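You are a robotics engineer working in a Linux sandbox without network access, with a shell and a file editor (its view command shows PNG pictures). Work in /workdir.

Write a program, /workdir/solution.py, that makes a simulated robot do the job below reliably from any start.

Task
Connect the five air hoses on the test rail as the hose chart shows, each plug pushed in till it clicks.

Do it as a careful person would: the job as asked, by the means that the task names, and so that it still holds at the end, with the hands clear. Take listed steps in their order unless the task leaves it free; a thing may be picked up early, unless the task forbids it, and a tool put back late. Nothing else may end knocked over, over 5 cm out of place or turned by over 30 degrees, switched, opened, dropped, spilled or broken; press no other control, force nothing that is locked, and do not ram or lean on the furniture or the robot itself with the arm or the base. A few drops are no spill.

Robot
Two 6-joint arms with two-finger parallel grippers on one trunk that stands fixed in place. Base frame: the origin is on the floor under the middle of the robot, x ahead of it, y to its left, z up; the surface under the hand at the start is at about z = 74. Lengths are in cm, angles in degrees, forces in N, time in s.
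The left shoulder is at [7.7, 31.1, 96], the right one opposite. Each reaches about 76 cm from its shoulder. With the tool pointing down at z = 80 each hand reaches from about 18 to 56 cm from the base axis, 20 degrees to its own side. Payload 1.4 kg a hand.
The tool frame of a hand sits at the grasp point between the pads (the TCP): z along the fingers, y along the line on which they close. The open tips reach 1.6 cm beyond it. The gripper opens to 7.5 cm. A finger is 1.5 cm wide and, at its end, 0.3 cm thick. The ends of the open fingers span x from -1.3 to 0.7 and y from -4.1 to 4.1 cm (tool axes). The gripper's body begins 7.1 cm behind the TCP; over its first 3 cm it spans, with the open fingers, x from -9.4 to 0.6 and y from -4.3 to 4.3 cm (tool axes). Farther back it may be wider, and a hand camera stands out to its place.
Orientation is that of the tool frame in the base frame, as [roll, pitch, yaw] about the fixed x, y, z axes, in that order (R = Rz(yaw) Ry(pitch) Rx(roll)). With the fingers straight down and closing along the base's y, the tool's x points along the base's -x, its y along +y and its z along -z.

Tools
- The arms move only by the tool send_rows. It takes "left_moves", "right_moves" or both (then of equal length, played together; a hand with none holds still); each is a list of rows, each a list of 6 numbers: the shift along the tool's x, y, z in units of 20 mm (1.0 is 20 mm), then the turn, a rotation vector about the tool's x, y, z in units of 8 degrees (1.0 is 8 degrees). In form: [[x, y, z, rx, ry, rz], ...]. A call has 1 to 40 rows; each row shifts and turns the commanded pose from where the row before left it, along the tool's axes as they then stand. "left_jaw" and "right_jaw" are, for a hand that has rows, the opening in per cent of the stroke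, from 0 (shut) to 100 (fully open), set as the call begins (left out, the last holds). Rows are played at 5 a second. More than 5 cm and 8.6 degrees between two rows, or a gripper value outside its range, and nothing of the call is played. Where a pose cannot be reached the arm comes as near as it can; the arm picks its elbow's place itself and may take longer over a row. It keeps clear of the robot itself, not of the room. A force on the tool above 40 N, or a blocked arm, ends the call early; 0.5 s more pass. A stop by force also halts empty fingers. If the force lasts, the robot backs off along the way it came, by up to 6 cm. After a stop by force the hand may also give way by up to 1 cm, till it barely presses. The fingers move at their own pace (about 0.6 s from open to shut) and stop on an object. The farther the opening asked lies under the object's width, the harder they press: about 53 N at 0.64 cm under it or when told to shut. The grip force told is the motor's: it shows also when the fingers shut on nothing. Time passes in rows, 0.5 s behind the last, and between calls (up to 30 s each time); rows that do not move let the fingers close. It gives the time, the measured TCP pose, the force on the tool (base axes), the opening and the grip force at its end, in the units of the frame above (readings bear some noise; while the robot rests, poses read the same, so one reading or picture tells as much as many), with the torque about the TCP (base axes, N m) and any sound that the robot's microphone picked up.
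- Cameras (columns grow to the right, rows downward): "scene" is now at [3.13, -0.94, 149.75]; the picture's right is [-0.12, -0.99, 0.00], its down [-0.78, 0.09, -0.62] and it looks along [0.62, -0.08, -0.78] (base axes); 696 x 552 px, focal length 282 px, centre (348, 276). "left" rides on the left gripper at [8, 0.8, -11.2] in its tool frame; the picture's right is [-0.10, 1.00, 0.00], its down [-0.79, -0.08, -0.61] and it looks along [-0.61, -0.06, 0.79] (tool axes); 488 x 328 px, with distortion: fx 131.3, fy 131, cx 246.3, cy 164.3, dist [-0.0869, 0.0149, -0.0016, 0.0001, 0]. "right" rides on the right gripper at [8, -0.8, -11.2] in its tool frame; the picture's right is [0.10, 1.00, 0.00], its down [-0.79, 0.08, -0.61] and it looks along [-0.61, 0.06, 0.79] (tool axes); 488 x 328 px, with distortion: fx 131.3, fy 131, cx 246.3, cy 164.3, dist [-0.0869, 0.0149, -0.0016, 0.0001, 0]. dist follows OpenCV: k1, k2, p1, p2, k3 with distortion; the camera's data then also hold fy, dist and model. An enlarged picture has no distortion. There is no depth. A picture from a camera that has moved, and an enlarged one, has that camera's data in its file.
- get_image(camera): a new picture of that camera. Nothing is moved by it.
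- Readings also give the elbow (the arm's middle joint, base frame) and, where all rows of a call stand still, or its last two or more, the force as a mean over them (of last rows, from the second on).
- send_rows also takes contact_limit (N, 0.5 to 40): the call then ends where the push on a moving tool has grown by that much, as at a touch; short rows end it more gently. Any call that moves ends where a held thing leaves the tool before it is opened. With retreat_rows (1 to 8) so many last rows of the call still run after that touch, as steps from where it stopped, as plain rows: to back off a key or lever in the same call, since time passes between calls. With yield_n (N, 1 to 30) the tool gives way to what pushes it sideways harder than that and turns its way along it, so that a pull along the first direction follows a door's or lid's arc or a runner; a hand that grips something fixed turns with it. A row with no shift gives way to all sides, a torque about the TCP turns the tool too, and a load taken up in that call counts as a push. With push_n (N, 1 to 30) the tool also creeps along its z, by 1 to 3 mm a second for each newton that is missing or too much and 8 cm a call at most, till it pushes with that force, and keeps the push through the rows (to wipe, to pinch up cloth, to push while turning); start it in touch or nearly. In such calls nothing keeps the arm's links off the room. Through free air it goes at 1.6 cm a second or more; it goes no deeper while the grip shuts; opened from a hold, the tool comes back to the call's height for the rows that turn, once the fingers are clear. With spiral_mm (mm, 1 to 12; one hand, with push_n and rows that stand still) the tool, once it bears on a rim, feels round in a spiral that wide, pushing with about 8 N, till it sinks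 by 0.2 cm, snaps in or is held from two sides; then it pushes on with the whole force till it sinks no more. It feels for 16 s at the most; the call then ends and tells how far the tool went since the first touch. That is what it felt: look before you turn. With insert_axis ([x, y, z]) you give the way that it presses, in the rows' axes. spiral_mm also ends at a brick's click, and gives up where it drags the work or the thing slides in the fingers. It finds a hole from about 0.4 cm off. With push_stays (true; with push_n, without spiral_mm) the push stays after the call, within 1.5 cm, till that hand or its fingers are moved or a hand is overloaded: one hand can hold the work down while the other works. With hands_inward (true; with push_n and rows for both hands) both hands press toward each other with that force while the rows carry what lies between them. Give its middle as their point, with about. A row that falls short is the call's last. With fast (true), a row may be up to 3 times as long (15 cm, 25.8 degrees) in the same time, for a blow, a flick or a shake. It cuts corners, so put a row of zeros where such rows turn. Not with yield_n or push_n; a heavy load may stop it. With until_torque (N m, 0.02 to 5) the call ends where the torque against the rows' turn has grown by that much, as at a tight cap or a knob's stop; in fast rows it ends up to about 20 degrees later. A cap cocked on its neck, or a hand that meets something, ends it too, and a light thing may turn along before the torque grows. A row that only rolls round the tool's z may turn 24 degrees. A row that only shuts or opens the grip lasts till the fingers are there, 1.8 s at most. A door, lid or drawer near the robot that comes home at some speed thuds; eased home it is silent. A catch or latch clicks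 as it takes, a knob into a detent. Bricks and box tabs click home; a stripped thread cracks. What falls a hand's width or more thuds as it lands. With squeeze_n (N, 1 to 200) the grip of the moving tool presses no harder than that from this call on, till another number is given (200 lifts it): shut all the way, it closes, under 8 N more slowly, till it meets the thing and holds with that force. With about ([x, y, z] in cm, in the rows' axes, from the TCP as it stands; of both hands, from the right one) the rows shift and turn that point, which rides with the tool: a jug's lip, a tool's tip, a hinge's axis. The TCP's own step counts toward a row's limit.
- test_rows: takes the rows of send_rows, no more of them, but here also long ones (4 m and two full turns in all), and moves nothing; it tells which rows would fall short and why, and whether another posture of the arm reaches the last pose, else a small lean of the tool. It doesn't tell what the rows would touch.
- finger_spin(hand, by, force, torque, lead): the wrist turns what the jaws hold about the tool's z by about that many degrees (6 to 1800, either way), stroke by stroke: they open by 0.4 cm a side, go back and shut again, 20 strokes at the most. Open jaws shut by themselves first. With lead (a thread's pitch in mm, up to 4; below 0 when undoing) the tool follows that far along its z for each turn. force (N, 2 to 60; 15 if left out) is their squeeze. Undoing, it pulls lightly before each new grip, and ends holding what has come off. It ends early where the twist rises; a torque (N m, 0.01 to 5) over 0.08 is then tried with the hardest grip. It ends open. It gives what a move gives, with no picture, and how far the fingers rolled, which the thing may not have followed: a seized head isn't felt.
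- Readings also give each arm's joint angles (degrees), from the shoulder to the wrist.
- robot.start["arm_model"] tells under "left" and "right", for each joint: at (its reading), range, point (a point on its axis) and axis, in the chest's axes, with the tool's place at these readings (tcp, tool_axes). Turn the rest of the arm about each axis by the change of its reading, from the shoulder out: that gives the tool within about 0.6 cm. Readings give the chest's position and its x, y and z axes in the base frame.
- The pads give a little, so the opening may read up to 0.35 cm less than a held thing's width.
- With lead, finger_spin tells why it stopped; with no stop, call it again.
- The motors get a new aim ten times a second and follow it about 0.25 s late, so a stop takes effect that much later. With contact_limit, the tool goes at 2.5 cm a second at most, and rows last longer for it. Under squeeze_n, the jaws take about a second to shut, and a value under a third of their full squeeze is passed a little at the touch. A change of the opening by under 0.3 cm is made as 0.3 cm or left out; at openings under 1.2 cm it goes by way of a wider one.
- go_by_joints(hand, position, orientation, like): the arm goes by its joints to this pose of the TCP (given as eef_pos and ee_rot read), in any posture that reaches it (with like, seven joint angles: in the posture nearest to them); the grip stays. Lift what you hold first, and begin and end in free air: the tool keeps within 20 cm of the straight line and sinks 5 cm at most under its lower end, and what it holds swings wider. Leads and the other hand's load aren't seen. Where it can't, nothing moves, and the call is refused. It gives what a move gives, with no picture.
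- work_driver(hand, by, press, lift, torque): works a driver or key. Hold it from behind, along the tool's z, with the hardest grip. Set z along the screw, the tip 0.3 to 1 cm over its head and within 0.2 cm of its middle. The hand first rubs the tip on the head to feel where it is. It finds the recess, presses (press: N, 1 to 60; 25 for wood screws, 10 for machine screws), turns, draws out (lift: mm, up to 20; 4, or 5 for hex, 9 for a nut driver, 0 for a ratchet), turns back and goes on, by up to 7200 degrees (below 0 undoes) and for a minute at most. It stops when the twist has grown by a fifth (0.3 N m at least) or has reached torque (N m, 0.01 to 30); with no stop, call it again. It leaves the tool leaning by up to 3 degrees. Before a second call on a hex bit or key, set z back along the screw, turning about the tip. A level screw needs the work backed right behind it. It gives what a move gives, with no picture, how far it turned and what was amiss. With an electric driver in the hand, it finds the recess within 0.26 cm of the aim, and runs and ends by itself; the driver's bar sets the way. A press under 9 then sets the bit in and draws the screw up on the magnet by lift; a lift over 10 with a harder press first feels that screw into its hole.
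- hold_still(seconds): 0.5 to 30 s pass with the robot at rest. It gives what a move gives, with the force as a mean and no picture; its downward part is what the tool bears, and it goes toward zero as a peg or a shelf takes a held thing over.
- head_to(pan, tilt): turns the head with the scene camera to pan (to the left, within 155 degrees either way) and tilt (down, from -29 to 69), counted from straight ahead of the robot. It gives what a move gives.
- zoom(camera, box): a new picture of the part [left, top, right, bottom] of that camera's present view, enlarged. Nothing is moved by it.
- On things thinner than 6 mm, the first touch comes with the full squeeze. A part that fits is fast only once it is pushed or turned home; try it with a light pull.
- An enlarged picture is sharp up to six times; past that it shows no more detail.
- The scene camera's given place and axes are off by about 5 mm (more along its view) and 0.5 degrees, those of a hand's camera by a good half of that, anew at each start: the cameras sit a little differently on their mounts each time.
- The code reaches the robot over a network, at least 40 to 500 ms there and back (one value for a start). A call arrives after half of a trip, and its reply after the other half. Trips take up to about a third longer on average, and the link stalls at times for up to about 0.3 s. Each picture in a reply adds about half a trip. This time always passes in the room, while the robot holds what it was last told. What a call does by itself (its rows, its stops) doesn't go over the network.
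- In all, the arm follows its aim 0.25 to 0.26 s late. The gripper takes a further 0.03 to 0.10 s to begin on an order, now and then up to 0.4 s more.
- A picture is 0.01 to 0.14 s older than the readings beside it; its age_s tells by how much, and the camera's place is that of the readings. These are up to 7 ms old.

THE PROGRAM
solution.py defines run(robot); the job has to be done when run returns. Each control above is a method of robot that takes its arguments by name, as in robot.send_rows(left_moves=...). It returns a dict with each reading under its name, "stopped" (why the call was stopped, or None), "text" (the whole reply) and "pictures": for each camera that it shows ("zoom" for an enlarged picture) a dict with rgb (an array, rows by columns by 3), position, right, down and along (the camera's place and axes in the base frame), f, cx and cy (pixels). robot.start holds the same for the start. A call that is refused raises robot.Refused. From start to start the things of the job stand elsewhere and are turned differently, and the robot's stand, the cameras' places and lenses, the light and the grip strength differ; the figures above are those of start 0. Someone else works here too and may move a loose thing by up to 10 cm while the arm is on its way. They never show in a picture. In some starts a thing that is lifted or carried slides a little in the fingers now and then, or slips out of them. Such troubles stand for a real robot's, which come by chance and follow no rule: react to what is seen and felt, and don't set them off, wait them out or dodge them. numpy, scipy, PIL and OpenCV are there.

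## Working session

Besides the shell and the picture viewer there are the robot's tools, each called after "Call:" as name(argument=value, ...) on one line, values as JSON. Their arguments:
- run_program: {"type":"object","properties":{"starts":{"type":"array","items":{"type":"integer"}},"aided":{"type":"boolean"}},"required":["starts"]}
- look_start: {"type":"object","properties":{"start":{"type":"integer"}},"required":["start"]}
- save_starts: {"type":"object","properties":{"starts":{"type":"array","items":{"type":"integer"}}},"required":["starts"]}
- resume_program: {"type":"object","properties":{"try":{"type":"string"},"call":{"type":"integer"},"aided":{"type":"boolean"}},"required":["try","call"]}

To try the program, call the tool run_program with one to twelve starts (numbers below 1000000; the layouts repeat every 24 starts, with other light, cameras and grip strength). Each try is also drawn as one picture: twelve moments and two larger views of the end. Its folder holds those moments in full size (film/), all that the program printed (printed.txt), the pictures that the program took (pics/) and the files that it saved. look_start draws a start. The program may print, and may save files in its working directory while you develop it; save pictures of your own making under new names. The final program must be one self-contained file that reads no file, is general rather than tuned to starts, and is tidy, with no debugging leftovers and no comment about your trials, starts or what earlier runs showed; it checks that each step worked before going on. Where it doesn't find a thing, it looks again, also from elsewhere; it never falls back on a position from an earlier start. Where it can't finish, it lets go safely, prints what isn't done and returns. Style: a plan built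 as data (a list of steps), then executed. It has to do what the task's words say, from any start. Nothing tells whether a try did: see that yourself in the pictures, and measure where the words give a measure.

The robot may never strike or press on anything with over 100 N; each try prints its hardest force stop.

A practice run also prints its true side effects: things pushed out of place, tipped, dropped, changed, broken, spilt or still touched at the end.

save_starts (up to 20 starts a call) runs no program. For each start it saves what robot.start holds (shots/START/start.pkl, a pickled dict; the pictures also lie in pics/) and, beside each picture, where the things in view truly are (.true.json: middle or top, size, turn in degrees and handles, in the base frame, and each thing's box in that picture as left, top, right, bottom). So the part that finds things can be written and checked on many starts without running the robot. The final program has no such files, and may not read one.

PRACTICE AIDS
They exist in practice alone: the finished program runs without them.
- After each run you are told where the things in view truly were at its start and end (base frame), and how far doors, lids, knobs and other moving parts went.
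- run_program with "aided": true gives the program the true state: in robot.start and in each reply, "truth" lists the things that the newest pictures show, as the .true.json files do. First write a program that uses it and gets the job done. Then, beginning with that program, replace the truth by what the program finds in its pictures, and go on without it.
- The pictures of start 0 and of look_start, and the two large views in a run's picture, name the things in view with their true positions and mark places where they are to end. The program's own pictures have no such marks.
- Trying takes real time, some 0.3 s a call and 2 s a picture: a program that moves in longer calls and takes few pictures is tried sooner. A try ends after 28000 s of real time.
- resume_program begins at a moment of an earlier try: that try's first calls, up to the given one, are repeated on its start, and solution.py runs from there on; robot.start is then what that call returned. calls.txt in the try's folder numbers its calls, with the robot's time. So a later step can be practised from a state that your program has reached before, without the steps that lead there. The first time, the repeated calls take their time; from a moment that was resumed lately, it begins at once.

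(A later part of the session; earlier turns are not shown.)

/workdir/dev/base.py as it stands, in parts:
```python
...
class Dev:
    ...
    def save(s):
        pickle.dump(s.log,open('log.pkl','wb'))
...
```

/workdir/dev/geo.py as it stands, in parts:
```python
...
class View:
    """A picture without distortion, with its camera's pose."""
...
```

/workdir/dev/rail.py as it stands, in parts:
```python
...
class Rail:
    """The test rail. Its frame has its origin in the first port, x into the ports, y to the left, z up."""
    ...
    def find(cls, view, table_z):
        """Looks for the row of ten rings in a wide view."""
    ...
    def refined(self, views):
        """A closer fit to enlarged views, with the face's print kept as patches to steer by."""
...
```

Call:
run_program(starts=[13,14,15,16,17,18,19,20,21,22,23], aided=true)

```text
start 13: the program ran to its end; ended at 4 s after 13 calls; force stops 0; side effects: none; picture: runs/011_start13/film.png
truly, at the start (base frame, cm): red air hose middle [39.2, -30.4, 74.5]; red plug middle [38.8, -21.0, 74.8], turned -21.0 degrees; red plug middle [45.9, -23.8, 74.8], turned -21.0 degrees; yellow air hose middle [65.3, 30.3, 74.5]; yellow plug middle [68.2, 21.4, 74.8], turned 174.0 degrees; yellow plug middle [60.6, 22.1, 74.8], turned 174.0 degrees; green air hose middle [38.5, 28.1, 74.5]; green plug middle [41.3, 19.2, 74.8], turned 174.0 degrees; green plug middle [33.8, 20.0, 74.8], turned 174.0 degrees; white air hose middle [65.0, -47.9, 74.5]; white plug middle [61.4, -39.2, 74.8], turned -1.0 degrees; white plug middle [69.0, -39.3, 74.8], turned -1.0 degrees; blue air hose middle [33.2, -8.3, 74.5]; blue plug middle [42.3, -6.1, 74.8], turned -101.0 degrees; blue plug middle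 [40.9, -13.6, 74.8], turned -101.0 degrees
truly, at the end (base frame, cm): red air hose middle [39.2, -30.4, 74.5]; red plug middle [38.8, -21.0, 74.8], turned -21.0 degrees; red plug middle [45.9, -23.8, 74.8], turned -21.0 degrees; yellow air hose middle [65.3, 30.3, 74.5]; yellow plug middle [68.2, 21.4, 74.8], turned 174.0 degrees; yellow plug middle [60.6, 22.1, 74.8], turned 174.0 degrees; green air hose middle [38.5, 28.1, 74.5]; green plug middle [41.3, 19.2, 74.8], turned 174.0 degrees; green plug middle [33.8, 20.0, 74.8], turned 174.0 degrees; white air hose middle [65.0, -47.9, 74.5]; white plug middle [61.4, -39.2, 74.8], turned -1.0 degrees; white plug middle [69.0, -39.3, 74.8], turned -1.0 degrees; blue air hose middle [33.2, -8.3, 74.5]; blue plug middle [42.3, -6.1, 74.8], turned -101.0 degrees; blue plug middle [40.9, -13.6, 74.8], turned -101.0 degrees
RAIL [49.21 16.88 77.95] [49.44 -4.42 77.95] 0.6 98

start 14: the program ran to its end; ended at 3 s after 13 calls; force stops 0; side effects: none; picture: runs/011_start14/film.png
truly, at the start (base frame, cm): red air hose middle [48.1, -41.7, 74.5]; red plug middle [40.3, -36.5, 74.8], turned 33.0 degrees; red plug middle [46.7, -32.4, 74.8], turned 33.0 degrees; yellow air hose middle [67.0, 38.5, 74.5]; yellow plug middle [69.0, 29.3, 74.8], turned 168.0 degrees; yellow plug middle [61.5, 30.8, 74.8], turned 168.0 degrees; green air hose middle [44.7, 33.3, 74.5]; green plug middle [45.8, 23.9, 74.8], turned 163.0 degrees; green plug middle [38.5, 26.1, 74.8], turned 163.0 degrees; white air hose middle [64.7, -37.9, 74.5]; white plug middle [65.7, -28.6, 74.8], turned 18.0 degrees; blue air hose middle [33.9, -10.7, 74.5]; blue plug middle [43.0, -8.3, 74.8], turned -99.0 degrees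; blue plug middle [41.8, -15.8, 74.8], turned -99.0 degrees
truly, at the end (base frame, cm): red air hose middle [48.1, -41.7, 74.5]; red plug middle [40.3, -36.5, 74.8], turned 33.0 degrees; red plug middle [46.7, -32.4, 74.8], turned 33.0 degrees; yellow air hose middle [67.0, 38.5, 74.5]; yellow plug middle [69.0, 29.3, 74.8], turned 168.0 degrees; yellow plug middle [61.5, 30.8, 74.8], turned 168.0 degrees; green air hose middle [44.7, 33.3, 74.5]; green plug middle [45.8, 23.9, 74.8], turned 163.0 degrees; green plug middle [38.5, 26.1, 74.8], turned 163.0 degrees; white air hose middle [64.7, -37.9, 74.5]; white plug middle [65.7, -28.6, 74.8], turned 18.0 degrees; blue air hose middle [33.9, -10.7, 74.5]; blue plug middle [43.0, -8.3, 74.8], turned -99.0 degrees; blue plug middle [41.8, -15.8, 74.8], turned -99.0 degrees
RAIL [49.16 15.77 78.19] [49.15 -5.53 78.19] -0.0 98

start 15: the program ran to its end; ended at 6 s after 13 calls; force stops 0; side effects: none; picture: runs/011_start15/film.png
truly, at the start (base frame, cm): red air hose middle [42.8, -32.3, 74.5]; red plug middle [37.8, -24.4, 74.8], turned 9.0 degrees; red plug middle [45.3, -23.2, 74.8], turned 9.0 degrees; yellow air hose middle [72.2, 22.4, 74.5]; yellow plug middle [72.7, 13.0, 74.8], turned 159.0 degrees; yellow plug middle [65.6, 15.7, 74.8], turned 159.0 degrees; green air hose middle [42.9, 28.7, 74.5]; green plug middle [45.5, 19.7, 74.8], turned 173.0 degrees; green plug middle [38.0, 20.7, 74.8], turned 173.0 degrees; white air hose middle [53.1, -48.5, 74.5]; white plug middle [51.8, -39.2, 74.8], turned -15.0 degrees; white plug middle [59.1, -41.2, 74.8], turned -15.0 degrees; blue air hose middle [37.7, -9.4, 74.5]; blue plug middle [45.6, -4.3, 74.8], turned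 -82.0 degrees; blue plug middle [46.7, -11.9, 74.8], turned -82.0 degrees
truly, at the end (base frame, cm): red air hose middle [42.8, -32.3, 74.5]; red plug middle [37.8, -24.4, 74.8], turned 9.0 degrees; red plug middle [45.3, -23.2, 74.8], turned 9.0 degrees; yellow air hose middle [72.2, 22.4, 74.5]; yellow plug middle [72.7, 13.0, 74.8], turned 159.0 degrees; yellow plug middle [65.6, 15.7, 74.8], turned 159.0 degrees; green air hose middle [42.9, 28.7, 74.5]; green plug middle [45.5, 19.7, 74.8], turned 173.0 degrees; green plug middle [38.0, 20.7, 74.8], turned 173.0 degrees; white air hose middle [53.1, -48.5, 74.5]; white plug middle [51.8, -39.2, 74.8], turned -15.0 degrees; white plug middle [59.1, -41.2, 74.8], turned -15.0 degrees; blue air hose middle [37.7, -9.4, 74.5]; blue plug middle [45.6, -4.3, 74.8], turned -82.0 degrees; blue plug middle [46.7, -11.9, 74.8], turned -82.0 degrees
RAIL [48.89 16.09 77.75] [48.76 -5.21 77.75] -0.3 98

start 16: the program ran to its end; ended at 6 s after 13 calls; force stops 0; side effects: none; picture: runs/011_start16/film.png
truly, at the start (base frame, cm): red air hose middle [48.1, -33.1, 74.5]; red plug middle [41.6, -26.3, 74.8], turned 19.0 degrees; red plug middle [48.8, -23.7, 74.8], turned 20.0 degrees; yellow air hose middle [69.7, 51.5, 74.5]; yellow plug middle [69.3, 42.1, 74.8], turned 153.0 degrees; yellow plug middle [62.4, 45.5, 74.8], turned 154.0 degrees; green air hose middle [43.2, 49.0, 74.5]; green plug middle [47.9, 40.8, 74.8], turned -174.0 degrees; green plug middle [40.3, 40.0, 74.8], turned -173.0 degrees; white air hose middle [63.9, -30.3, 74.5]; white plug middle [63.4, -20.9, 74.8], turned -21.0 degrees; white plug middle [70.5, -23.6, 74.8], turned -21.0 degrees; blue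 air hose middle [34.8, 11.5, 74.5]; blue plug middle [44.1, 12.8, 74.8], turned -107.0 degrees; blue plug middle [41.9, 5.5, 74.8], turned -107.0 degrees
truly, at the end (base frame, cm): red air hose middle [48.1, -33.1, 74.5]; red plug middle [41.6, -26.3, 74.8], turned 19.0 degrees; red plug middle [48.8, -23.7, 74.8], turned 20.0 degrees; yellow air hose middle [69.7, 51.5, 74.5]; yellow plug middle [69.3, 42.1, 74.8], turned 153.0 degrees; yellow plug middle [62.4, 45.5, 74.8], turned 154.0 degrees; green air hose middle [43.2, 49.0, 74.5]; green plug middle [47.9, 40.8, 74.8], turned -174.0 degrees; green plug middle [40.3, 40.0, 74.8], turned -173.0 degrees; white air hose middle [63.9, -30.3, 74.5]; white plug middle [63.4, -20.9, 74.8], turned -21.0 degrees; white plug middle [70.5, -23.6, 74.8], turned -21.0 degrees; blue air hose middle [34.8, 11.5, 74.5]; blue plug middle [44.1, 12.8, 74.8], turned -107.0 degrees; blue plug middle [41.9, 5.5, 74.8], turned -107.0 degrees
RAIL [48.47 30.11 77.71] [48.6   8.81 77.71] 0.4 98

start 17: the program ran to its end; ended at 6 s after 14 calls; force stops 0; side effects: none; picture: runs/011_start17/film.png
truly, at the start (base frame, cm): red air hose middle [44.4, -40.8, 74.5]; red plug middle [43.8, -31.4, 74.8], turned -21.0 degrees; red plug middle [51.0, -34.1, 74.8], turned -21.0 degrees; yellow air hose middle [66.8, 42.4, 74.5]; yellow plug middle [69.7, 33.5, 74.8], turned 174.0 degrees; green air hose middle [38.8, 35.3, 74.5]; green plug middle [43.3, 27.1, 74.8], turned -174.0 degrees; green plug middle [35.8, 26.3, 74.8], turned -174.0 degrees; white air hose middle [68.7, -37.3, 74.5]; white plug middle [68.4, -27.9, 74.8], turned -21.0 degrees; white plug middle [75.4, -30.7, 74.8], turned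 -21.0 degrees; blue air hose middle [36.0, 11.8, 74.5]; blue plug middle [45.4, 13.1, 74.8], turned -107.0 degrees; blue plug middle [43.2, 5.8, 74.8], turned -107.0 degrees
truly, at the end (base frame, cm): red air hose middle [44.4, -40.8, 74.5]; red plug middle [43.8, -31.4, 74.8], turned -21.0 degrees; red plug middle [51.0, -34.1, 74.8], turned -21.0 degrees; yellow air hose middle [66.8, 42.4, 74.5]; yellow plug middle [69.7, 33.5, 74.8], turned 174.0 degrees; yellow plug middle [62.1, 34.2, 74.8], turned 175.0 degrees; green air hose middle [38.8, 35.3, 74.5]; green plug middle [43.3, 27.1, 74.8], turned -174.0 degrees; green plug middle [35.8, 26.3, 74.8], turned -174.0 degrees; white air hose middle [68.7, -37.3, 74.5]; white plug middle [68.4, -27.9, 74.8], turned -21.0 degrees; white plug middle [75.4, -30.7, 74.8], turned -21.0 degrees; blue air hose middle [36.0, 11.8, 74.5]; blue plug middle [45.4, 13.1, 74.8], turned -107.0 degrees; blue plug middle [43.2, 5.8, 74.8], turned -107.0 degrees
RAIL [49.23 21.68 78.83] [49.08  0.38 78.83] -0.4 98

start 18: the program ran to its end; ended at 6 s after 14 calls; force stops 0; side effects: none; picture: runs/011_start18/film.png
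truly, at the start (base frame, cm): red air hose middle [43.0, -29.3, 74.5]; red plug middle [35.9, -23.1, 74.8], turned 26.0 degrees; red plug middle [42.7, -19.9, 74.8], turned 26.0 degrees; yellow air hose middle [67.5, 35.3, 74.5]; yellow plug middle [68.2, 25.9, 74.8], turned -152.0 degrees; green air hose middle [44.6, 38.0, 74.5]; green plug middle [51.2, 31.2, 74.8], turned -159.0 degrees; green plug middle [44.1, 28.5, 74.8], turned -159.0 degrees; white air hose middle [65.2, -42.6, 74.5]; white plug middle [60.7, -34.4, 74.8], turned 5.0 degrees; white plug middle [68.2, -33.7, 74.8], turned 5.0 degrees; blue air hose middle [36.8, -12.2, 74.5]; blue plug middle [43.1, -5.2, 74.8], turned -67.0 degrees; blue plug middle [46.1, -12.2, 74.8], turned -67.0 degrees
truly, at the end (base frame, cm): red air hose middle [43.0, -29.3, 74.5]; red plug middle [35.9, -23.1, 74.8], turned 26.0 degrees; red plug middle [42.7, -19.9, 74.8], turned 26.0 degrees; yellow air hose middle [67.5, 35.3, 74.5]; yellow plug middle [74.9, 29.5, 74.8], turned -152.0 degrees; yellow plug middle [68.2, 25.9, 74.8], turned -152.0 degrees; green air hose middle [44.6, 38.0, 74.5]; green plug middle [51.2, 31.2, 74.8], turned -159.0 degrees; green plug middle [44.1, 28.5, 74.8], turned -159.0 degrees; white air hose middle [65.2, -42.6, 74.5]; white plug middle [60.7, -34.4, 74.8], turned 5.0 degrees; white plug middle [68.2, -33.7, 74.8], turned 5.0 degrees; blue air hose middle [36.8, -12.2, 74.5]; blue plug middle [43.1, -5.2, 74.8], turned -67.0 degrees; blue plug middle [46.1, -12.2, 74.8], turned -67.0 degrees
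RAIL [49.1  21.55 79.2 ] [49.14  0.25 79.2 ] 0.1 98

start 19: the program ran to its end; ended at 8 s after 13 calls; force stops 0; side effects: none; picture: runs/011_start19/film.png
truly, at the start (base frame, cm): red air hose middle [41.4, -38.3, 74.5]; red plug middle [33.9, -32.6, 74.8], turned 29.0 degrees; red plug middle [40.5, -28.9, 74.8], turned 29.0 degrees; yellow air hose middle [65.0, 34.3, 74.5]; yellow plug middle [72.5, 28.7, 74.8], turned -150.0 degrees; yellow plug middle [65.9, 24.9, 74.8], turned -150.0 degrees; green air hose middle [46.9, 39.0, 74.5]; green plug middle [52.8, 31.7, 74.8], turned -165.0 degrees; green plug middle [45.5, 29.7, 74.8], turned -164.0 degrees; white air hose middle [69.4, -43.6, 74.5]; white plug middle [62.1, -37.7, 74.8], turned 27.0 degrees; white plug middle [68.8, -34.2, 74.8], turned 27.0 degrees; blue air hose middle [35.7, -10.4, 74.5]; blue plug middle [45.1, -10.9, 74.8], turned -118.0 degrees; blue plug middle [41.6, -17.7, 74.8], turned -117.0 degrees
truly, at the end (base frame, cm): red air hose middle [41.4, -38.3, 74.5]; red plug middle [33.9, -32.6, 74.8], turned 29.0 degrees; red plug middle [40.5, -28.9, 74.8], turned 29.0 degrees; yellow air hose middle [65.0, 34.3, 74.5]; yellow plug middle [72.5, 28.7, 74.8], turned -150.0 degrees; yellow plug middle [65.9, 24.9, 74.8], turned -150.0 degrees; green air hose middle [46.9, 39.0, 74.5]; green plug middle [52.8, 31.7, 74.8], turned -165.0 degrees; green plug middle [45.5, 29.7, 74.8], turned -164.0 degrees; white air hose middle [69.4, -43.6, 74.5]; white plug middle [62.1, -37.7, 74.8], turned 27.0 degrees; white plug middle [68.8, -34.2, 74.8], turned 27.0 degrees; blue air hose middle [35.7, -10.4, 74.5]; blue plug middle [45.1, -10.9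, 74.8], turned -118.0 degrees; blue plug middle [41.6, -17.7, 74.8], turned -117.0 degrees
RAIL [49.55 16.42 78.56] [49.49 -4.88 78.56] -0.2 98

start 20: the program ran to its end; ended at 5 s after 13 calls; force stops 0; side effects: none; picture: runs/011_start20/film.png
truly, at the start (base frame, cm): red air hose middle [39.9, -39.1, 74.5]; red plug middle [35.3, -30.9, 74.8], turned 6.0 degrees; red plug middle [42.8, -30.1, 74.8], turned 6.0 degrees; yellow air hose middle [65.9, 35.3, 74.5]; yellow plug middle [72.5, 28.6, 74.8], turned -159.0 degrees; yellow plug middle [66.2, 26.1, 74.9], turned -154.0 degrees; green air hose middle [62.8, 32.7, 74.7]; green plug middle [54.6, 28.5, 74.9], turned 141.0 degrees; white air hose middle [66.8, -40.1, 74.5]; white plug middle [62.0, -32.0, 74.8], turned 7.0 degrees; white plug middle [69.5, -31.1, 74.8], turned 7.0 degrees; blue air hose middle [35.3, -9.5, 74.5]; blue plug middle [42.5, -3.5, 74.8], turned -74.0 degrees; blue plug middle [44.6, -10.8, 74.8], turned -74.0 degrees
truly, at the end (base frame, cm): red air hose middle [39.9, -39.1, 74.5]; red plug middle [35.3, -30.9, 74.8], turned 6.0 degrees; red plug middle [42.8, -30.1, 74.8], turned 6.0 degrees; yellow air hose middle [65.9, 35.3, 74.5]; yellow plug middle [72.5, 28.6, 74.8], turned -159.0 degrees; yellow plug middle [66.2, 26.1, 74.9], turned -154.0 degrees; green air hose middle [62.8, 32.7, 74.7]; green plug middle [54.6, 28.5, 74.9], turned 141.0 degrees; white air hose middle [66.8, -40.1, 74.5]; white plug middle [62.0, -32.0, 74.8], turned 7.0 degrees; white plug middle [69.5, -31.1, 74.8], turned 7.0 degrees; blue air hose middle [35.3, -9.5, 74.5]; blue plug middle [42.5, -3.5, 74.8], turned -74.0 degrees; blue plug middle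 [44.6, -10.8, 74.8], turned -74.0 degrees
RAIL [49.4  20.62 78.95] [49.46 -0.68 78.95] 0.2 98

start 21: the program ran to its end; ended at 13 s after 14 calls; force stops 0; side effects: none; picture: runs/011_start21/film.png
truly, at the start (base frame, cm): red air hose middle [35.4, -29.4, 74.5]; red plug middle [33.9, -20.1, 74.8], turned -14.0 degrees; red plug middle [41.2, -22.0, 74.8], turned -14.0 degrees; yellow air hose middle [65.9, 31.1, 74.5]; green air hose middle [35.0, 31.7, 74.5]; green plug middle [42.9, 26.6, 74.8], turned -146.0 degrees; green plug middle [36.5, 22.4, 74.8], turned -146.0 degrees; white air hose middle [54.8, -39.1, 74.5]; white plug middle [50.4, -30.8, 74.8], turned 5.0 degrees; white plug middle [58.0, -30.2, 74.8], turned 5.0 degrees; blue air hose middle [35.2, -10.9, 74.5]; blue plug middle [42.8, -5.4, 74.8], turned -79.0 degrees; blue plug middle [44.3, -12.9, 74.8], turned -78.0 degrees
truly, at the end (base frame, cm): red air hose middle [35.4, -29.4, 74.5]; red plug middle [33.9, -20.1, 74.8], turned -14.0 degrees; red plug middle [41.2, -22.0, 74.8], turned -14.0 degrees; yellow air hose middle [65.9, 31.1, 74.5]; yellow plug middle [65.9, 21.7, 74.8], turned 156.0 degrees; green air hose middle [35.0, 31.7, 74.5]; green plug middle [42.9, 26.6, 74.8], turned -146.0 degrees; green plug middle [36.5, 22.4, 74.8], turned -146.0 degrees; white air hose middle [54.8, -39.1, 74.5]; white plug middle [50.4, -30.8, 74.8], turned 5.0 degrees; white plug middle [58.0, -30.2, 74.8], turned 5.0 degrees; blue air hose middle [35.2, -10.9, 74.5]; blue plug middle [42.8, -5.4, 74.8], turned -79.0 degrees; blue plug middle [44.3, -12.9, 74.8], turned -78.0 degrees
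RAIL [49.45 21.61 78.39] [49.62  0.31 78.39] 0.5 98

start 22: the program ran to its end; ended at 2 s after 13 calls; force stops 0; side effects: none; picture: runs/011_start22/film.png
truly, at the start (base frame, cm): red air hose middle [42.1, -24.5, 74.5]; red plug middle [39.7, -15.4, 74.8], turned -10.0 degrees; red plug middle [47.2, -16.7, 74.8], turned -9.0 degrees; yellow air hose middle [64.8, 45.9, 74.5]; yellow plug middle [68.2, 37.1, 74.8], turned 177.0 degrees; yellow plug middle [60.7, 37.4, 74.8], turned 178.0 degrees; green air hose middle [59.9, 33.7, 74.8]; green plug middle [64.8, 25.1, 74.8], turned 159.0 degrees; white air hose middle [63.6, -27.9, 74.5]; white plug middle [55.9, -22.6, 74.8], turned 32.0 degrees; blue air hose middle [31.1, 8.6, 74.5]; blue plug middle [40.4, 9.9, 74.8], turned -107.0 degrees; blue plug middle [38.3, 2.6, 74.8], turned -106.0 degrees
truly, at the end (base frame, cm): red air hose middle [42.1, -24.5, 74.5]; red plug middle [39.7, -15.4, 74.8], turned -10.0 degrees; red plug middle [47.2, -16.7, 74.8], turned -9.0 degrees; yellow air hose middle [64.8, 45.9, 74.5]; yellow plug middle [68.2, 37.1, 74.8], turned 177.0 degrees; yellow plug middle [60.7, 37.4, 74.8], turned 178.0 degrees; green air hose middle [59.9, 33.7, 74.8]; green plug middle [64.8, 25.1, 74.8], turned 159.0 degrees; white air hose middle [63.6, -27.9, 74.5]; white plug middle [55.9, -22.6, 74.8], turned 32.0 degrees; blue air hose middle [31.1, 8.6, 74.5]; blue plug middle [40.4, 9.9, 74.8], turned -107.0 degrees; blue plug middle [38.3, 2.6, 74.8], turned -106.0 degrees
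RAIL [49.03 26.02 78.6 ] [48.97  4.72 78.6 ] -0.2 98

start 23: the program ran to its end; ended at 7 s after 13 calls; force stops 0; side effects: none; picture: runs/011_start23/film.png
truly, at the start (base frame, cm): red air hose middle [45.6, -40.6, 74.5]; red plug middle [39.6, -33.4, 74.8], turned 16.0 degrees; red plug middle [46.9, -31.3, 74.8], turned 16.0 degrees; yellow air hose middle [69.2, 34.0, 74.5]; yellow plug middle [73.2, 25.5, 74.8], turned -179.0 degrees; yellow plug middle [65.6, 25.3, 74.8], turned -178.0 degrees; green air hose middle [36.2, 31.6, 74.5]; green plug middle [41.2, 23.6, 74.8], turned -172.0 degrees; green plug middle [33.7, 22.5, 74.8], turned -172.0 degrees; white air hose middle [54.4, -42.6, 74.5]; white plug middle [51.4, -33.6, 74.8], turned -6.0 degrees; white plug middle [59.0, -34.4, 74.8], turned -5.0 degrees; blue air hose middle [33.0, -7.7, 74.5]; blue plug middle [38.5, -0.1, 74.8], turned -60.0 degrees; blue plug middle [42.3, -6.7, 74.8], turned -60.0 degrees
truly, at the end (base frame, cm): red air hose middle [45.6, -40.6, 74.5]; red plug middle [39.6, -33.4, 74.8], turned 16.0 degrees; red plug middle [46.9, -31.3, 74.8], turned 16.0 degrees; yellow air hose middle [69.2, 34.0, 74.5]; yellow plug middle [73.2, 25.5, 74.8], turned -179.0 degrees; yellow plug middle [65.6, 25.3, 74.8], turned -178.0 degrees; green air hose middle [36.2, 31.6, 74.5]; green plug middle [41.2, 23.6, 74.8], turned -172.0 degrees; green plug middle [33.7, 22.5, 74.8], turned -172.0 degrees; white air hose middle [54.4, -42.6, 74.5]; white plug middle [51.4, -33.6, 74.8], turned -6.0 degrees; white plug middle [59.0, -34.4, 74.8], turned -5.0 degrees; blue air hose middle [33.0, -7.7, 74.5]; blue plug middle [38.5, -0.1, 74.8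], turned -60.0 degrees; blue plug middle [42.3, -6.7, 74.8], turned -60.0 degrees
RAIL [49.09 21.47 77.65] [49.19  0.17 77.65] 0.3 98
```

```bash
cd /workdir
cd dev; cat > data.py <<'E'
import pickle,glob
def survey(s):
    return pickle.load(open(glob.glob(f'/workdir/runs/0[01][019]_start{s}/log.pkl')[0],'rb'))
def load_rail(L):
    rail=Rail.find(View([l for l in L if l['tag']=='wide'][0]['pic']),74.0)
    return rail.refined([View(l['pic']) for l in L if l['tag']=='face'])
E
python3 - <<'E'
exec(open('geo.py').read()+open('rail.py').read()+open('data.py').read())
from PIL import Image
ims=[]
for s,k in ((1,1),(20,0),(22,0),(15,0),(2,1),(22,1)):
    l=[l for l in survey(s) if l['tag']=='table'][k]; ims.append(l['pic']['rgb'][:420,:] if 1 else 0); print(l['pic']['f'])
Image.fromarray(np.vstack([np.hstack(ims[:3]),np.hstack(ims[3:])])).resize((1880,756),Image.LANCZOS).save('../pics/a.png')
E
```

```text
948.6
949.1
949.3
946.1
949.0
949.3
```

View /workdir/pics/a.png

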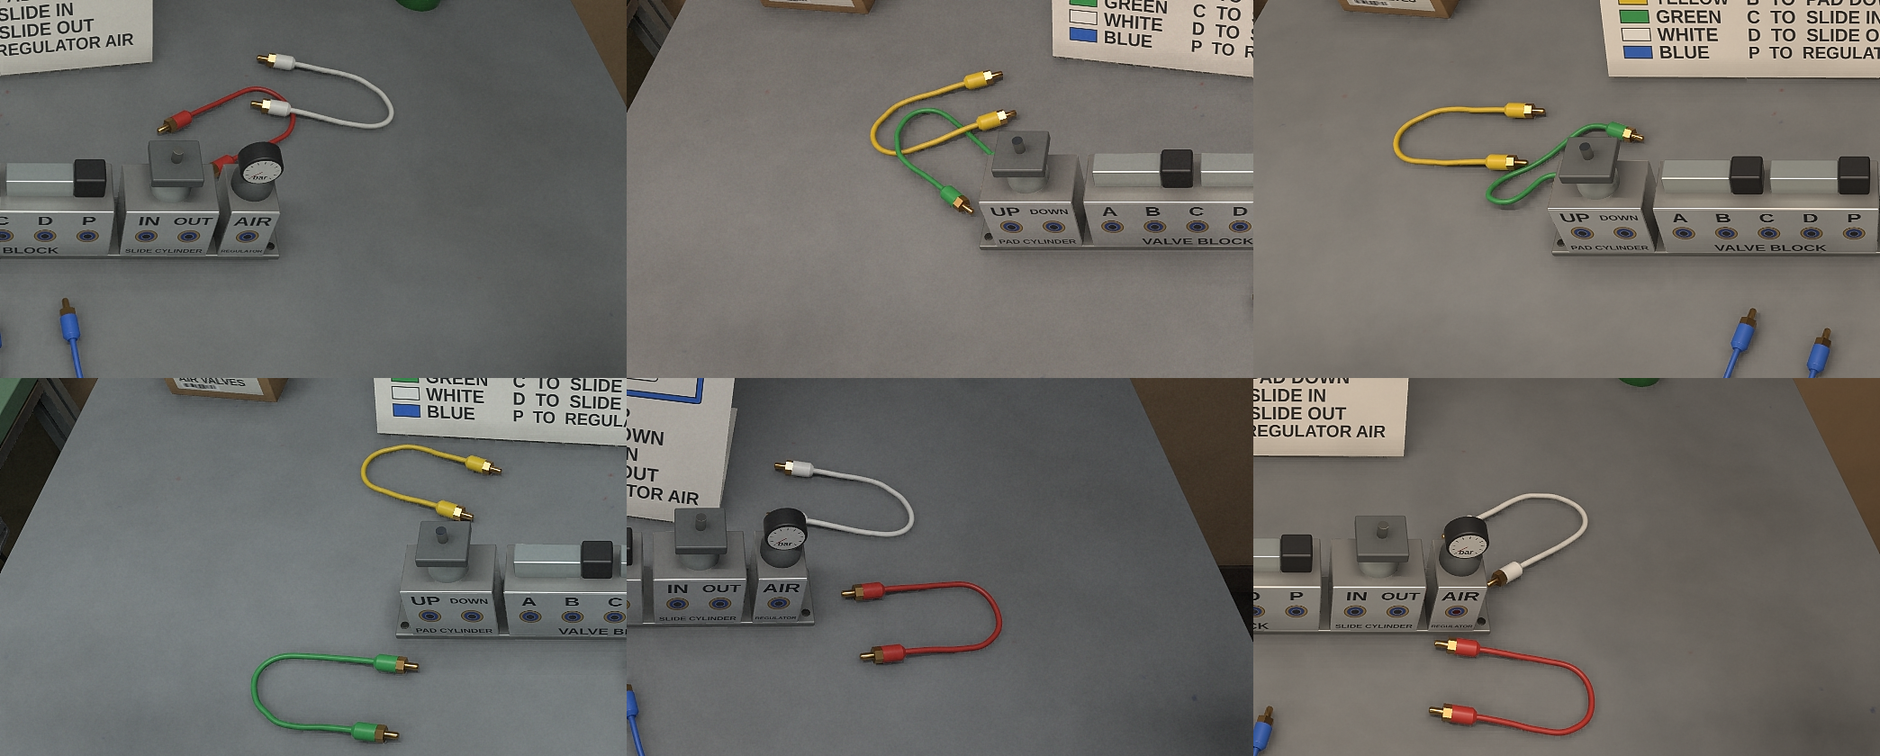

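```bash
cd /workdir; ls; ls dev runs; cat dev/geo.py dev/rail.py
```

```text
dev
mont.py
pics
runs
shots
solution.py
start0
dev:
an1.py
an2.py
an3.py
an4.py
an5.py
base.py
data.py
exp1.py
exp2.py
exp3.py
exp4.py
exp5.py
geo.py
mk.sh
rail.py
t_rail.py

runs:
002_start1
004_start3
005_start3
006_start3
007_start3
008_start3
009_start0
010_start1
010_start10
010_start11
010_start12
010_start2
010_start3
010_start4
010_start5
010_start6
010_start7
010_start8
010_start9
011_start13
011_start14
011_start15
011_start16
011_start17
011_start18
011_start19
011_start20
011_start21
011_start22
011_start23
import numpy as np
import cv2
from scipy.optimize import least_squares
from scipy.spatial.transform import Rotation

UP = np.array([0.0, 0.0, 1.0])


def unit(v):
    v = np.asarray(v, float)
    return v / np.linalg.norm(v, axis=-1, keepdims=True)


def turn(vector):
    """Rotation matrix of a rotation vector (radians)."""
    return cv2.Rodrigues(np.asarray(vector, float))[0]


def turn_of(matrix):
    """Rotation vector (radians) of a rotation matrix."""
    return Rotation.from_matrix(matrix).as_rotvec()


def frame(rotation, position):
    pose = np.eye(4)
    pose[:3, :3], pose[:3, 3] = rotation, position
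    return pose


def inverse(pose):
    return frame(pose[:3, :3].T, -pose[:3, :3].T @ pose[:3, 3])


def apply(pose, points):
    return np.asarray(points, float) @ pose[:3, :3].T + pose[:3, 3]


def shifted(pose, shift):
    return frame(pose[:3, :3], pose[:3, 3] + shift)


def squared_up(matrix):
    u, _, v = np.linalg.svd(np.asarray(matrix, float))
    return u @ v


def wrap(degrees):
    return (degrees + 180.0) % 360.0 - 180.0


def level(heading):
    """Level unit vector with this heading (degrees)."""
    return np.array([np.cos(np.radians(heading)), np.sin(np.radians(heading)), 0.0])


def heading_of(vector):
    return float(np.degrees(np.arctan2(vector[1], vector[0])))


def axes_along(direction):
    """Axes with x along the direction and y level."""
    x = unit(direction)
    y = unit(np.cross(UP, x))
    return np.column_stack([x, y, np.cross(x, y)])


def tool_axes(heading, tilt, roll=0.0):
    """Fingers down, leaning by tilt towards the heading, then rolled about the heading."""
    ahead = level(heading)
    y = np.cross(UP, ahead)
    z = np.sin(np.radians(tilt)) * ahead - np.cos(np.radians(tilt)) * UP
    return turn(ahead * np.radians(roll)) @ np.column_stack([np.cross(y, z), y, z])


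class View:
    """A picture without distortion, with its camera's pose."""

    def __init__(self, picture):
        self.rgb = np.asarray(picture["rgb"], np.float32)
        self.pose = frame(squared_up(np.column_stack([picture["right"], picture["down"], picture["along"]])),
                          picture["position"])
        self.f = float(picture["f"])
        self.centre = np.array([picture["cx"], picture["cy"]], float)
        self.size = np.array(self.rgb.shape[1::-1])

    def project(self, points, pose=None):
        local = apply(inverse(self.pose if pose is None else pose), points)
        return self.centre - 0.5 + self.f * local[..., :2] / np.maximum(local[..., 2:], 0.1)

    def ray(self, pixels):
        xy = (np.asarray(pixels, float) + 0.5 - self.centre) / self.f
        return np.concatenate([xy, np.ones(xy.shape[:-1] + (1,))], -1) @ self.pose[:3, :3].T

    def at_height(self, pixels, z):
        ray = self.ray(pixels)
        return self.pose[:3, 3] + ray * (z - self.pose[2, 3]) / np.minimum(ray[..., 2:], -1e-3)

    def inside(self, pixels, margin=1):
        return np.all((pixels >= margin) & (pixels <= self.size - 1 - margin), axis=-1)

    def scale_at(self, point):
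        """Pixels per cm at a point."""
        return self.f / max(apply(inverse(self.pose), point)[2], 1.0)


def sample(image, pixels):
    """Bilinear samples of an image at an array of pixel places with two leading axes."""
    pixels = np.asarray(pixels, np.float32)
    return cv2.remap(image, pixels[..., 0], pixels[..., 1], cv2.INTER_LINEAR, borderMode=cv2.BORDER_REPLICATE)


def peak_of(scores):
    """Best score of a map and its place (column, row) to a fraction of a cell."""
    row, col = np.unravel_index(np.argmax(scores), scores.shape)
    place = np.array([col, row], float)
    for axis, (line, at) in enumerate(((scores[row], col), (scores[:, col], row))):
        if 0 < at < len(line) - 1:
            bend = line[at - 1] - 2 * line[at] + line[at + 1]
            place[axis] += 0.5 * (line[at - 1] - line[at + 1]) / min(bend, -1e-9)
    return float(scores[row, col]), place


PORTS = {"UP": 0.0, "DOWN": 4.2, "A": 10.0, "B": 14.2, "C": 18.4, "D": 22.6, "P": 26.8,
         "IN": 32.6, "OUT": 36.8, "AIR": 42.6}
PORT_U = np.array(list(PORTS.values()))
PORT_HEIGHT = 4.2
FACE_RES = 20
FACE_U = (-5.0, 47.6)
FACE_V = (-6.0, 6.0)


def blueness(rgb):
    return (rgb[..., 2] - 0.5 * (rgb[..., 0] + rgb[..., 1])) / (rgb.sum(-1) + 30.0)


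def ring_pattern(radius):
    """Blueness of a port's rings at these distances from its middle."""
    return np.interp(radius, [0.38, 0.5, 0.73, 0.83, 1.0, 1.12], [0.0, 1.0, 1.0, -0.8, -0.8, 0.0]).astype(np.float32)


class Rail:
    """The test rail. Its frame has its origin in the first port, x into the ports, y to the left, z up."""

    def __init__(self, pose):
        self.pose = pose
        self.patches = []

    @property
    def table_z(self):
        return self.pose[2, 3] - PORT_HEIGHT

    @property
    def heading(self):
        return heading_of(self.pose[:3, 0])

    def point(self, u, out=0.0, v=0.0):
        """The place u along the row of ports, out in front of the face and v above the ports."""
        u, out, v = np.broadcast_arrays(u, out, v)
        return apply(self.pose, np.stack([-out, -u, v], -1))

    def coordinates(self, points):
        """u, out and v of places."""
        local = apply(inverse(self.pose), points)
        return np.stack([-local[..., 1], -local[..., 0], local[..., 2]], -1)

    @staticmethod
    def posed(x):
        return Rail(frame(turn([0, 0, x[3]]), x[:3]))

    @classmethod
    def find(cls, view, table_z):
        """Looks for the row of ten rings in a wide view."""
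        middle = view.at_height(view.size / 2.0, table_z + PORT_HEIGHT)
        scale = view.scale_at(middle)
        squash = abs(unit(middle - view.pose[:3, 3])[0])
        half = np.ceil(1.5 * scale * np.array([1, squash])).astype(int)
        cols, rows = np.meshgrid(np.arange(-half[0], half[0] + 1), np.arange(-half[1], half[1] + 1))
        pattern = ring_pattern(np.hypot(cols, rows / squash) / scale)
        image = cv2.GaussianBlur(blueness(view.rgb), (0, 0), 0.7)
        match = cv2.matchTemplate(image, pattern, cv2.TM_CCOEFF_NORMED)
        rows, cols = np.nonzero((match == cv2.dilate(match, np.ones((9, 9)))) & (match > 0.5))
        best = np.argsort(-match[rows, cols])[:30]
        pixels = np.column_stack([cols[best], rows[best]]) + half
        places = view.at_height(pixels, table_z + PORT_HEIGHT)[:, :2]
        top = (0.0, None)
        for first in places:
            for second in places:
                span = np.linalg.norm(second - first)
                if span < 12 or (second - first)[1] > -0.7 * span:
                    continue
                for i, j in zip(*np.nonzero(np.abs(PORT_U[None] - PORT_U[:, None] - span) < 0.04 * span)):
                    row = first + np.outer((PORT_U - PORT_U[i]) / (PORT_U[j] - PORT_U[i]), second - first)
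                    gaps = np.linalg.norm(row[:, None] - places, axis=2)
                    score = np.clip(1.5 - gaps.min(1) / 0.5, 0, 1).sum()
                    if score > top[0]:
                        top = (score, row, gaps)
        if top[0] < 7.0:
            return None
        _, row, gaps = top
        seen = gaps.min(1) < 0.7
        guess = np.r_[row[0], table_z + PORT_HEIGHT, np.radians(heading_of(row[-1] - row[0]) + 90)]
        return cls.fitted(guess, [(view, u, pixels[k]) for u, k in zip(PORT_U[seen], gaps.argmin(1)[seen])])

    @classmethod
    def fitted(cls, guess, sightings):
        def misses(x):
            rail = cls.posed(x)
            return np.concatenate([view.project(rail.point(u)) - pixel for view, u, pixel in sightings])
        return cls.posed(least_squares(misses, guess, loss="soft_l1").x)

    def flatten(self, view, pose=None):
        """The face as the view shows it, seen square on, and where the view covers it."""
        u = np.arange(FACE_U[0] * FACE_RES, FACE_U[1] * FACE_RES) / FACE_RES
        v = -np.arange(FACE_V[0] * FACE_RES, FACE_V[1] * FACE_RES) / FACE_RES
        pixels = view.project(self.point(u[None], 0.0, v[:, None]), pose)
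        return sample(view.rgb, pixels), view.inside(pixels)

    @staticmethod
    def cell(u, v):
        return np.round([(u - FACE_U[0]) * FACE_RES, (FACE_V[1] - v) * FACE_RES]).astype(int)

    def refined(self, views):
        """A closer fit to enlarged views, with the face's print kept as patches to steer by."""
        half, reach = int(1.3 * FACE_RES), int(0.8 * FACE_RES)
        steps = np.arange(-half, half + 1) / FACE_RES
        pattern = ring_pattern(np.hypot(*np.meshgrid(steps, steps)))
        sightings = []
        for view in views:
            face, covered = self.flatten(view)
            for u in PORT_U:
                col, row = self.cell(u, 0.0)
                window = np.s_[row - half - reach:row + half + reach + 1, col - half - reach:col + half + reach + 1]
                if covered[window].all():
                    score, place = peak_of(cv2.matchTemplate(blueness(face[window]), pattern, cv2.TM_CCOEFF_NORMED))
                    du, dv = (place - reach) / FACE_RES
                    if score > 0.7:
                        sightings.append((view, u, view.project(self.point(u + du, 0.0, -dv))))
        if len({u for _, u, _ in sightings}) < 8:
            return None
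        rail = self.fitted(np.r_[self.pose[:3, 3], np.radians(self.heading)], sightings)
        faces, covers = zip(*(rail.flatten(view) for view in views))
        covers = np.array(covers, np.float32)[..., None]
        rail.cut_patches((np.array(faces) * covers).sum(0) / np.maximum(covers.sum(0), 1.0))
        return rail

    @staticmethod
    def print_of(face):
        """Shading-free picture of what is printed on the face."""
        return cv2.GaussianBlur(np.log(face[..., 0] + face[..., 1] + 25.0), (0, 0), 1.0)

    def cut_patches(self, face):
        image = self.print_of(face)
        spots = [(u + du, dv, 0.6, 0.6) for u in PORT_U for du in (-0.65, 0.65) for dv in (-0.65, 0.65)]
        spots += [(u + du, 2.7, 0.85, 0.95) for u in PORT_U for du in (-1.1, 0.0, 1.1)]
        for first, last in ((-1.2, 5.4), (13.0, 23.8), (31.4, 38.0), (41.3, 43.9)):
            spots += [(u, -2.7, 0.8, 0.62) for u in np.linspace(first, last, int((last - first) / 1.0) + 1)]
        for u, v, half_u, half_v in spots:
            (col, row), half = self.cell(u, v), (np.array([half_u, half_v]) * FACE_RES).astype(int)
            patch = image[row - half[1]:row + half[1] + 1, col - half[0]:col + half[0] + 1].copy()
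            if patch.std() > 0.12:
                self.patches.append((np.array([col, row]), half, patch))

    def match_maps(self, view, pose, reach):
        face, covered = self.flatten(view, pose)
        pad = int(reach * FACE_RES)
        image = np.pad(self.print_of(face), pad, mode="edge")
        maps = []
        for cell, half, patch in self.patches:
            (left, top), (right, bottom) = cell - half, cell + half + 1
            if covered[top:bottom, left:right].all():
                window = image[top:bottom + 2 * pad, left:right + 2 * pad]
                maps.append((cell, cv2.matchTemplate(window, patch, cv2.TM_CCOEFF_NORMED)))
        return maps, pad

    def locate_camera(self, view, guess, reach):
        """The true pose of a camera that sees the face, from a guess that is off by up to reach (cm) there.

        Returns the pose and the number of patches that agree with it, or None.
        """
        pose = guess
        maps, pad = self.match_maps(view, pose, reach)
        if len(maps) < 6:
            return None
        votes = sum(cv2.dilate(np.clip(scores - 0.55, 0, None) ** 2, np.ones((5, 5))) for _, scores in maps)
        du, dv = (peak_of(cv2.GaussianBlur(votes, (0, 0), 2.0))[1] - pad) / FACE_RES
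        pose = shifted(pose, self.point(0.0) - self.point(du, 0.0, -dv))
        for window, least in ((0.5, 0.78), (0.3, 0.82), (0.15, 0.85)):
            maps, pad = self.match_maps(view, pose, window)
            places, pixels = [], []
            for cell, scores in maps:
                score, place = peak_of(scores)
                if score > least and np.abs(place - pad).max() < pad:
                    u, v = np.array([cell, cell + place - pad]).T / FACE_RES
                    both = self.point(FACE_U[0] + u, 0.0, FACE_V[1] - v)
                    places.append(both[0])
                    pixels.append(view.project(both[1], pose))
            if len(places) < 6:
                return None
            places, pixels = np.array(places), np.array(pixels)
            pivot, start = places.mean(0), pose
            scale = view.scale_at(pivot)

            def moved(x):
                rotation = turn(x[3:])
                return frame(rotation, pivot - rotation @ pivot + x[:3]) @ start

            def misses(x):
                trial = moved(x)
                seen = (view.project(places, trial) - pixels) / (0.025 * scale)
                return np.r_[seen.ravel(), turn_of(trial[:3, :3] @ guess[:3, :3].T) / np.radians(3.0)]

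            fit = least_squares(misses, np.zeros(6), loss="cauchy", f_scale=1.5)
            pose = moved(fit.x)
        agreeing = int((np.linalg.norm(fit.fun[:-3].reshape(-1, 2), axis=1) < 3.0).sum())
        return (pose, agreeing) if agreeing >= 6 else None
```

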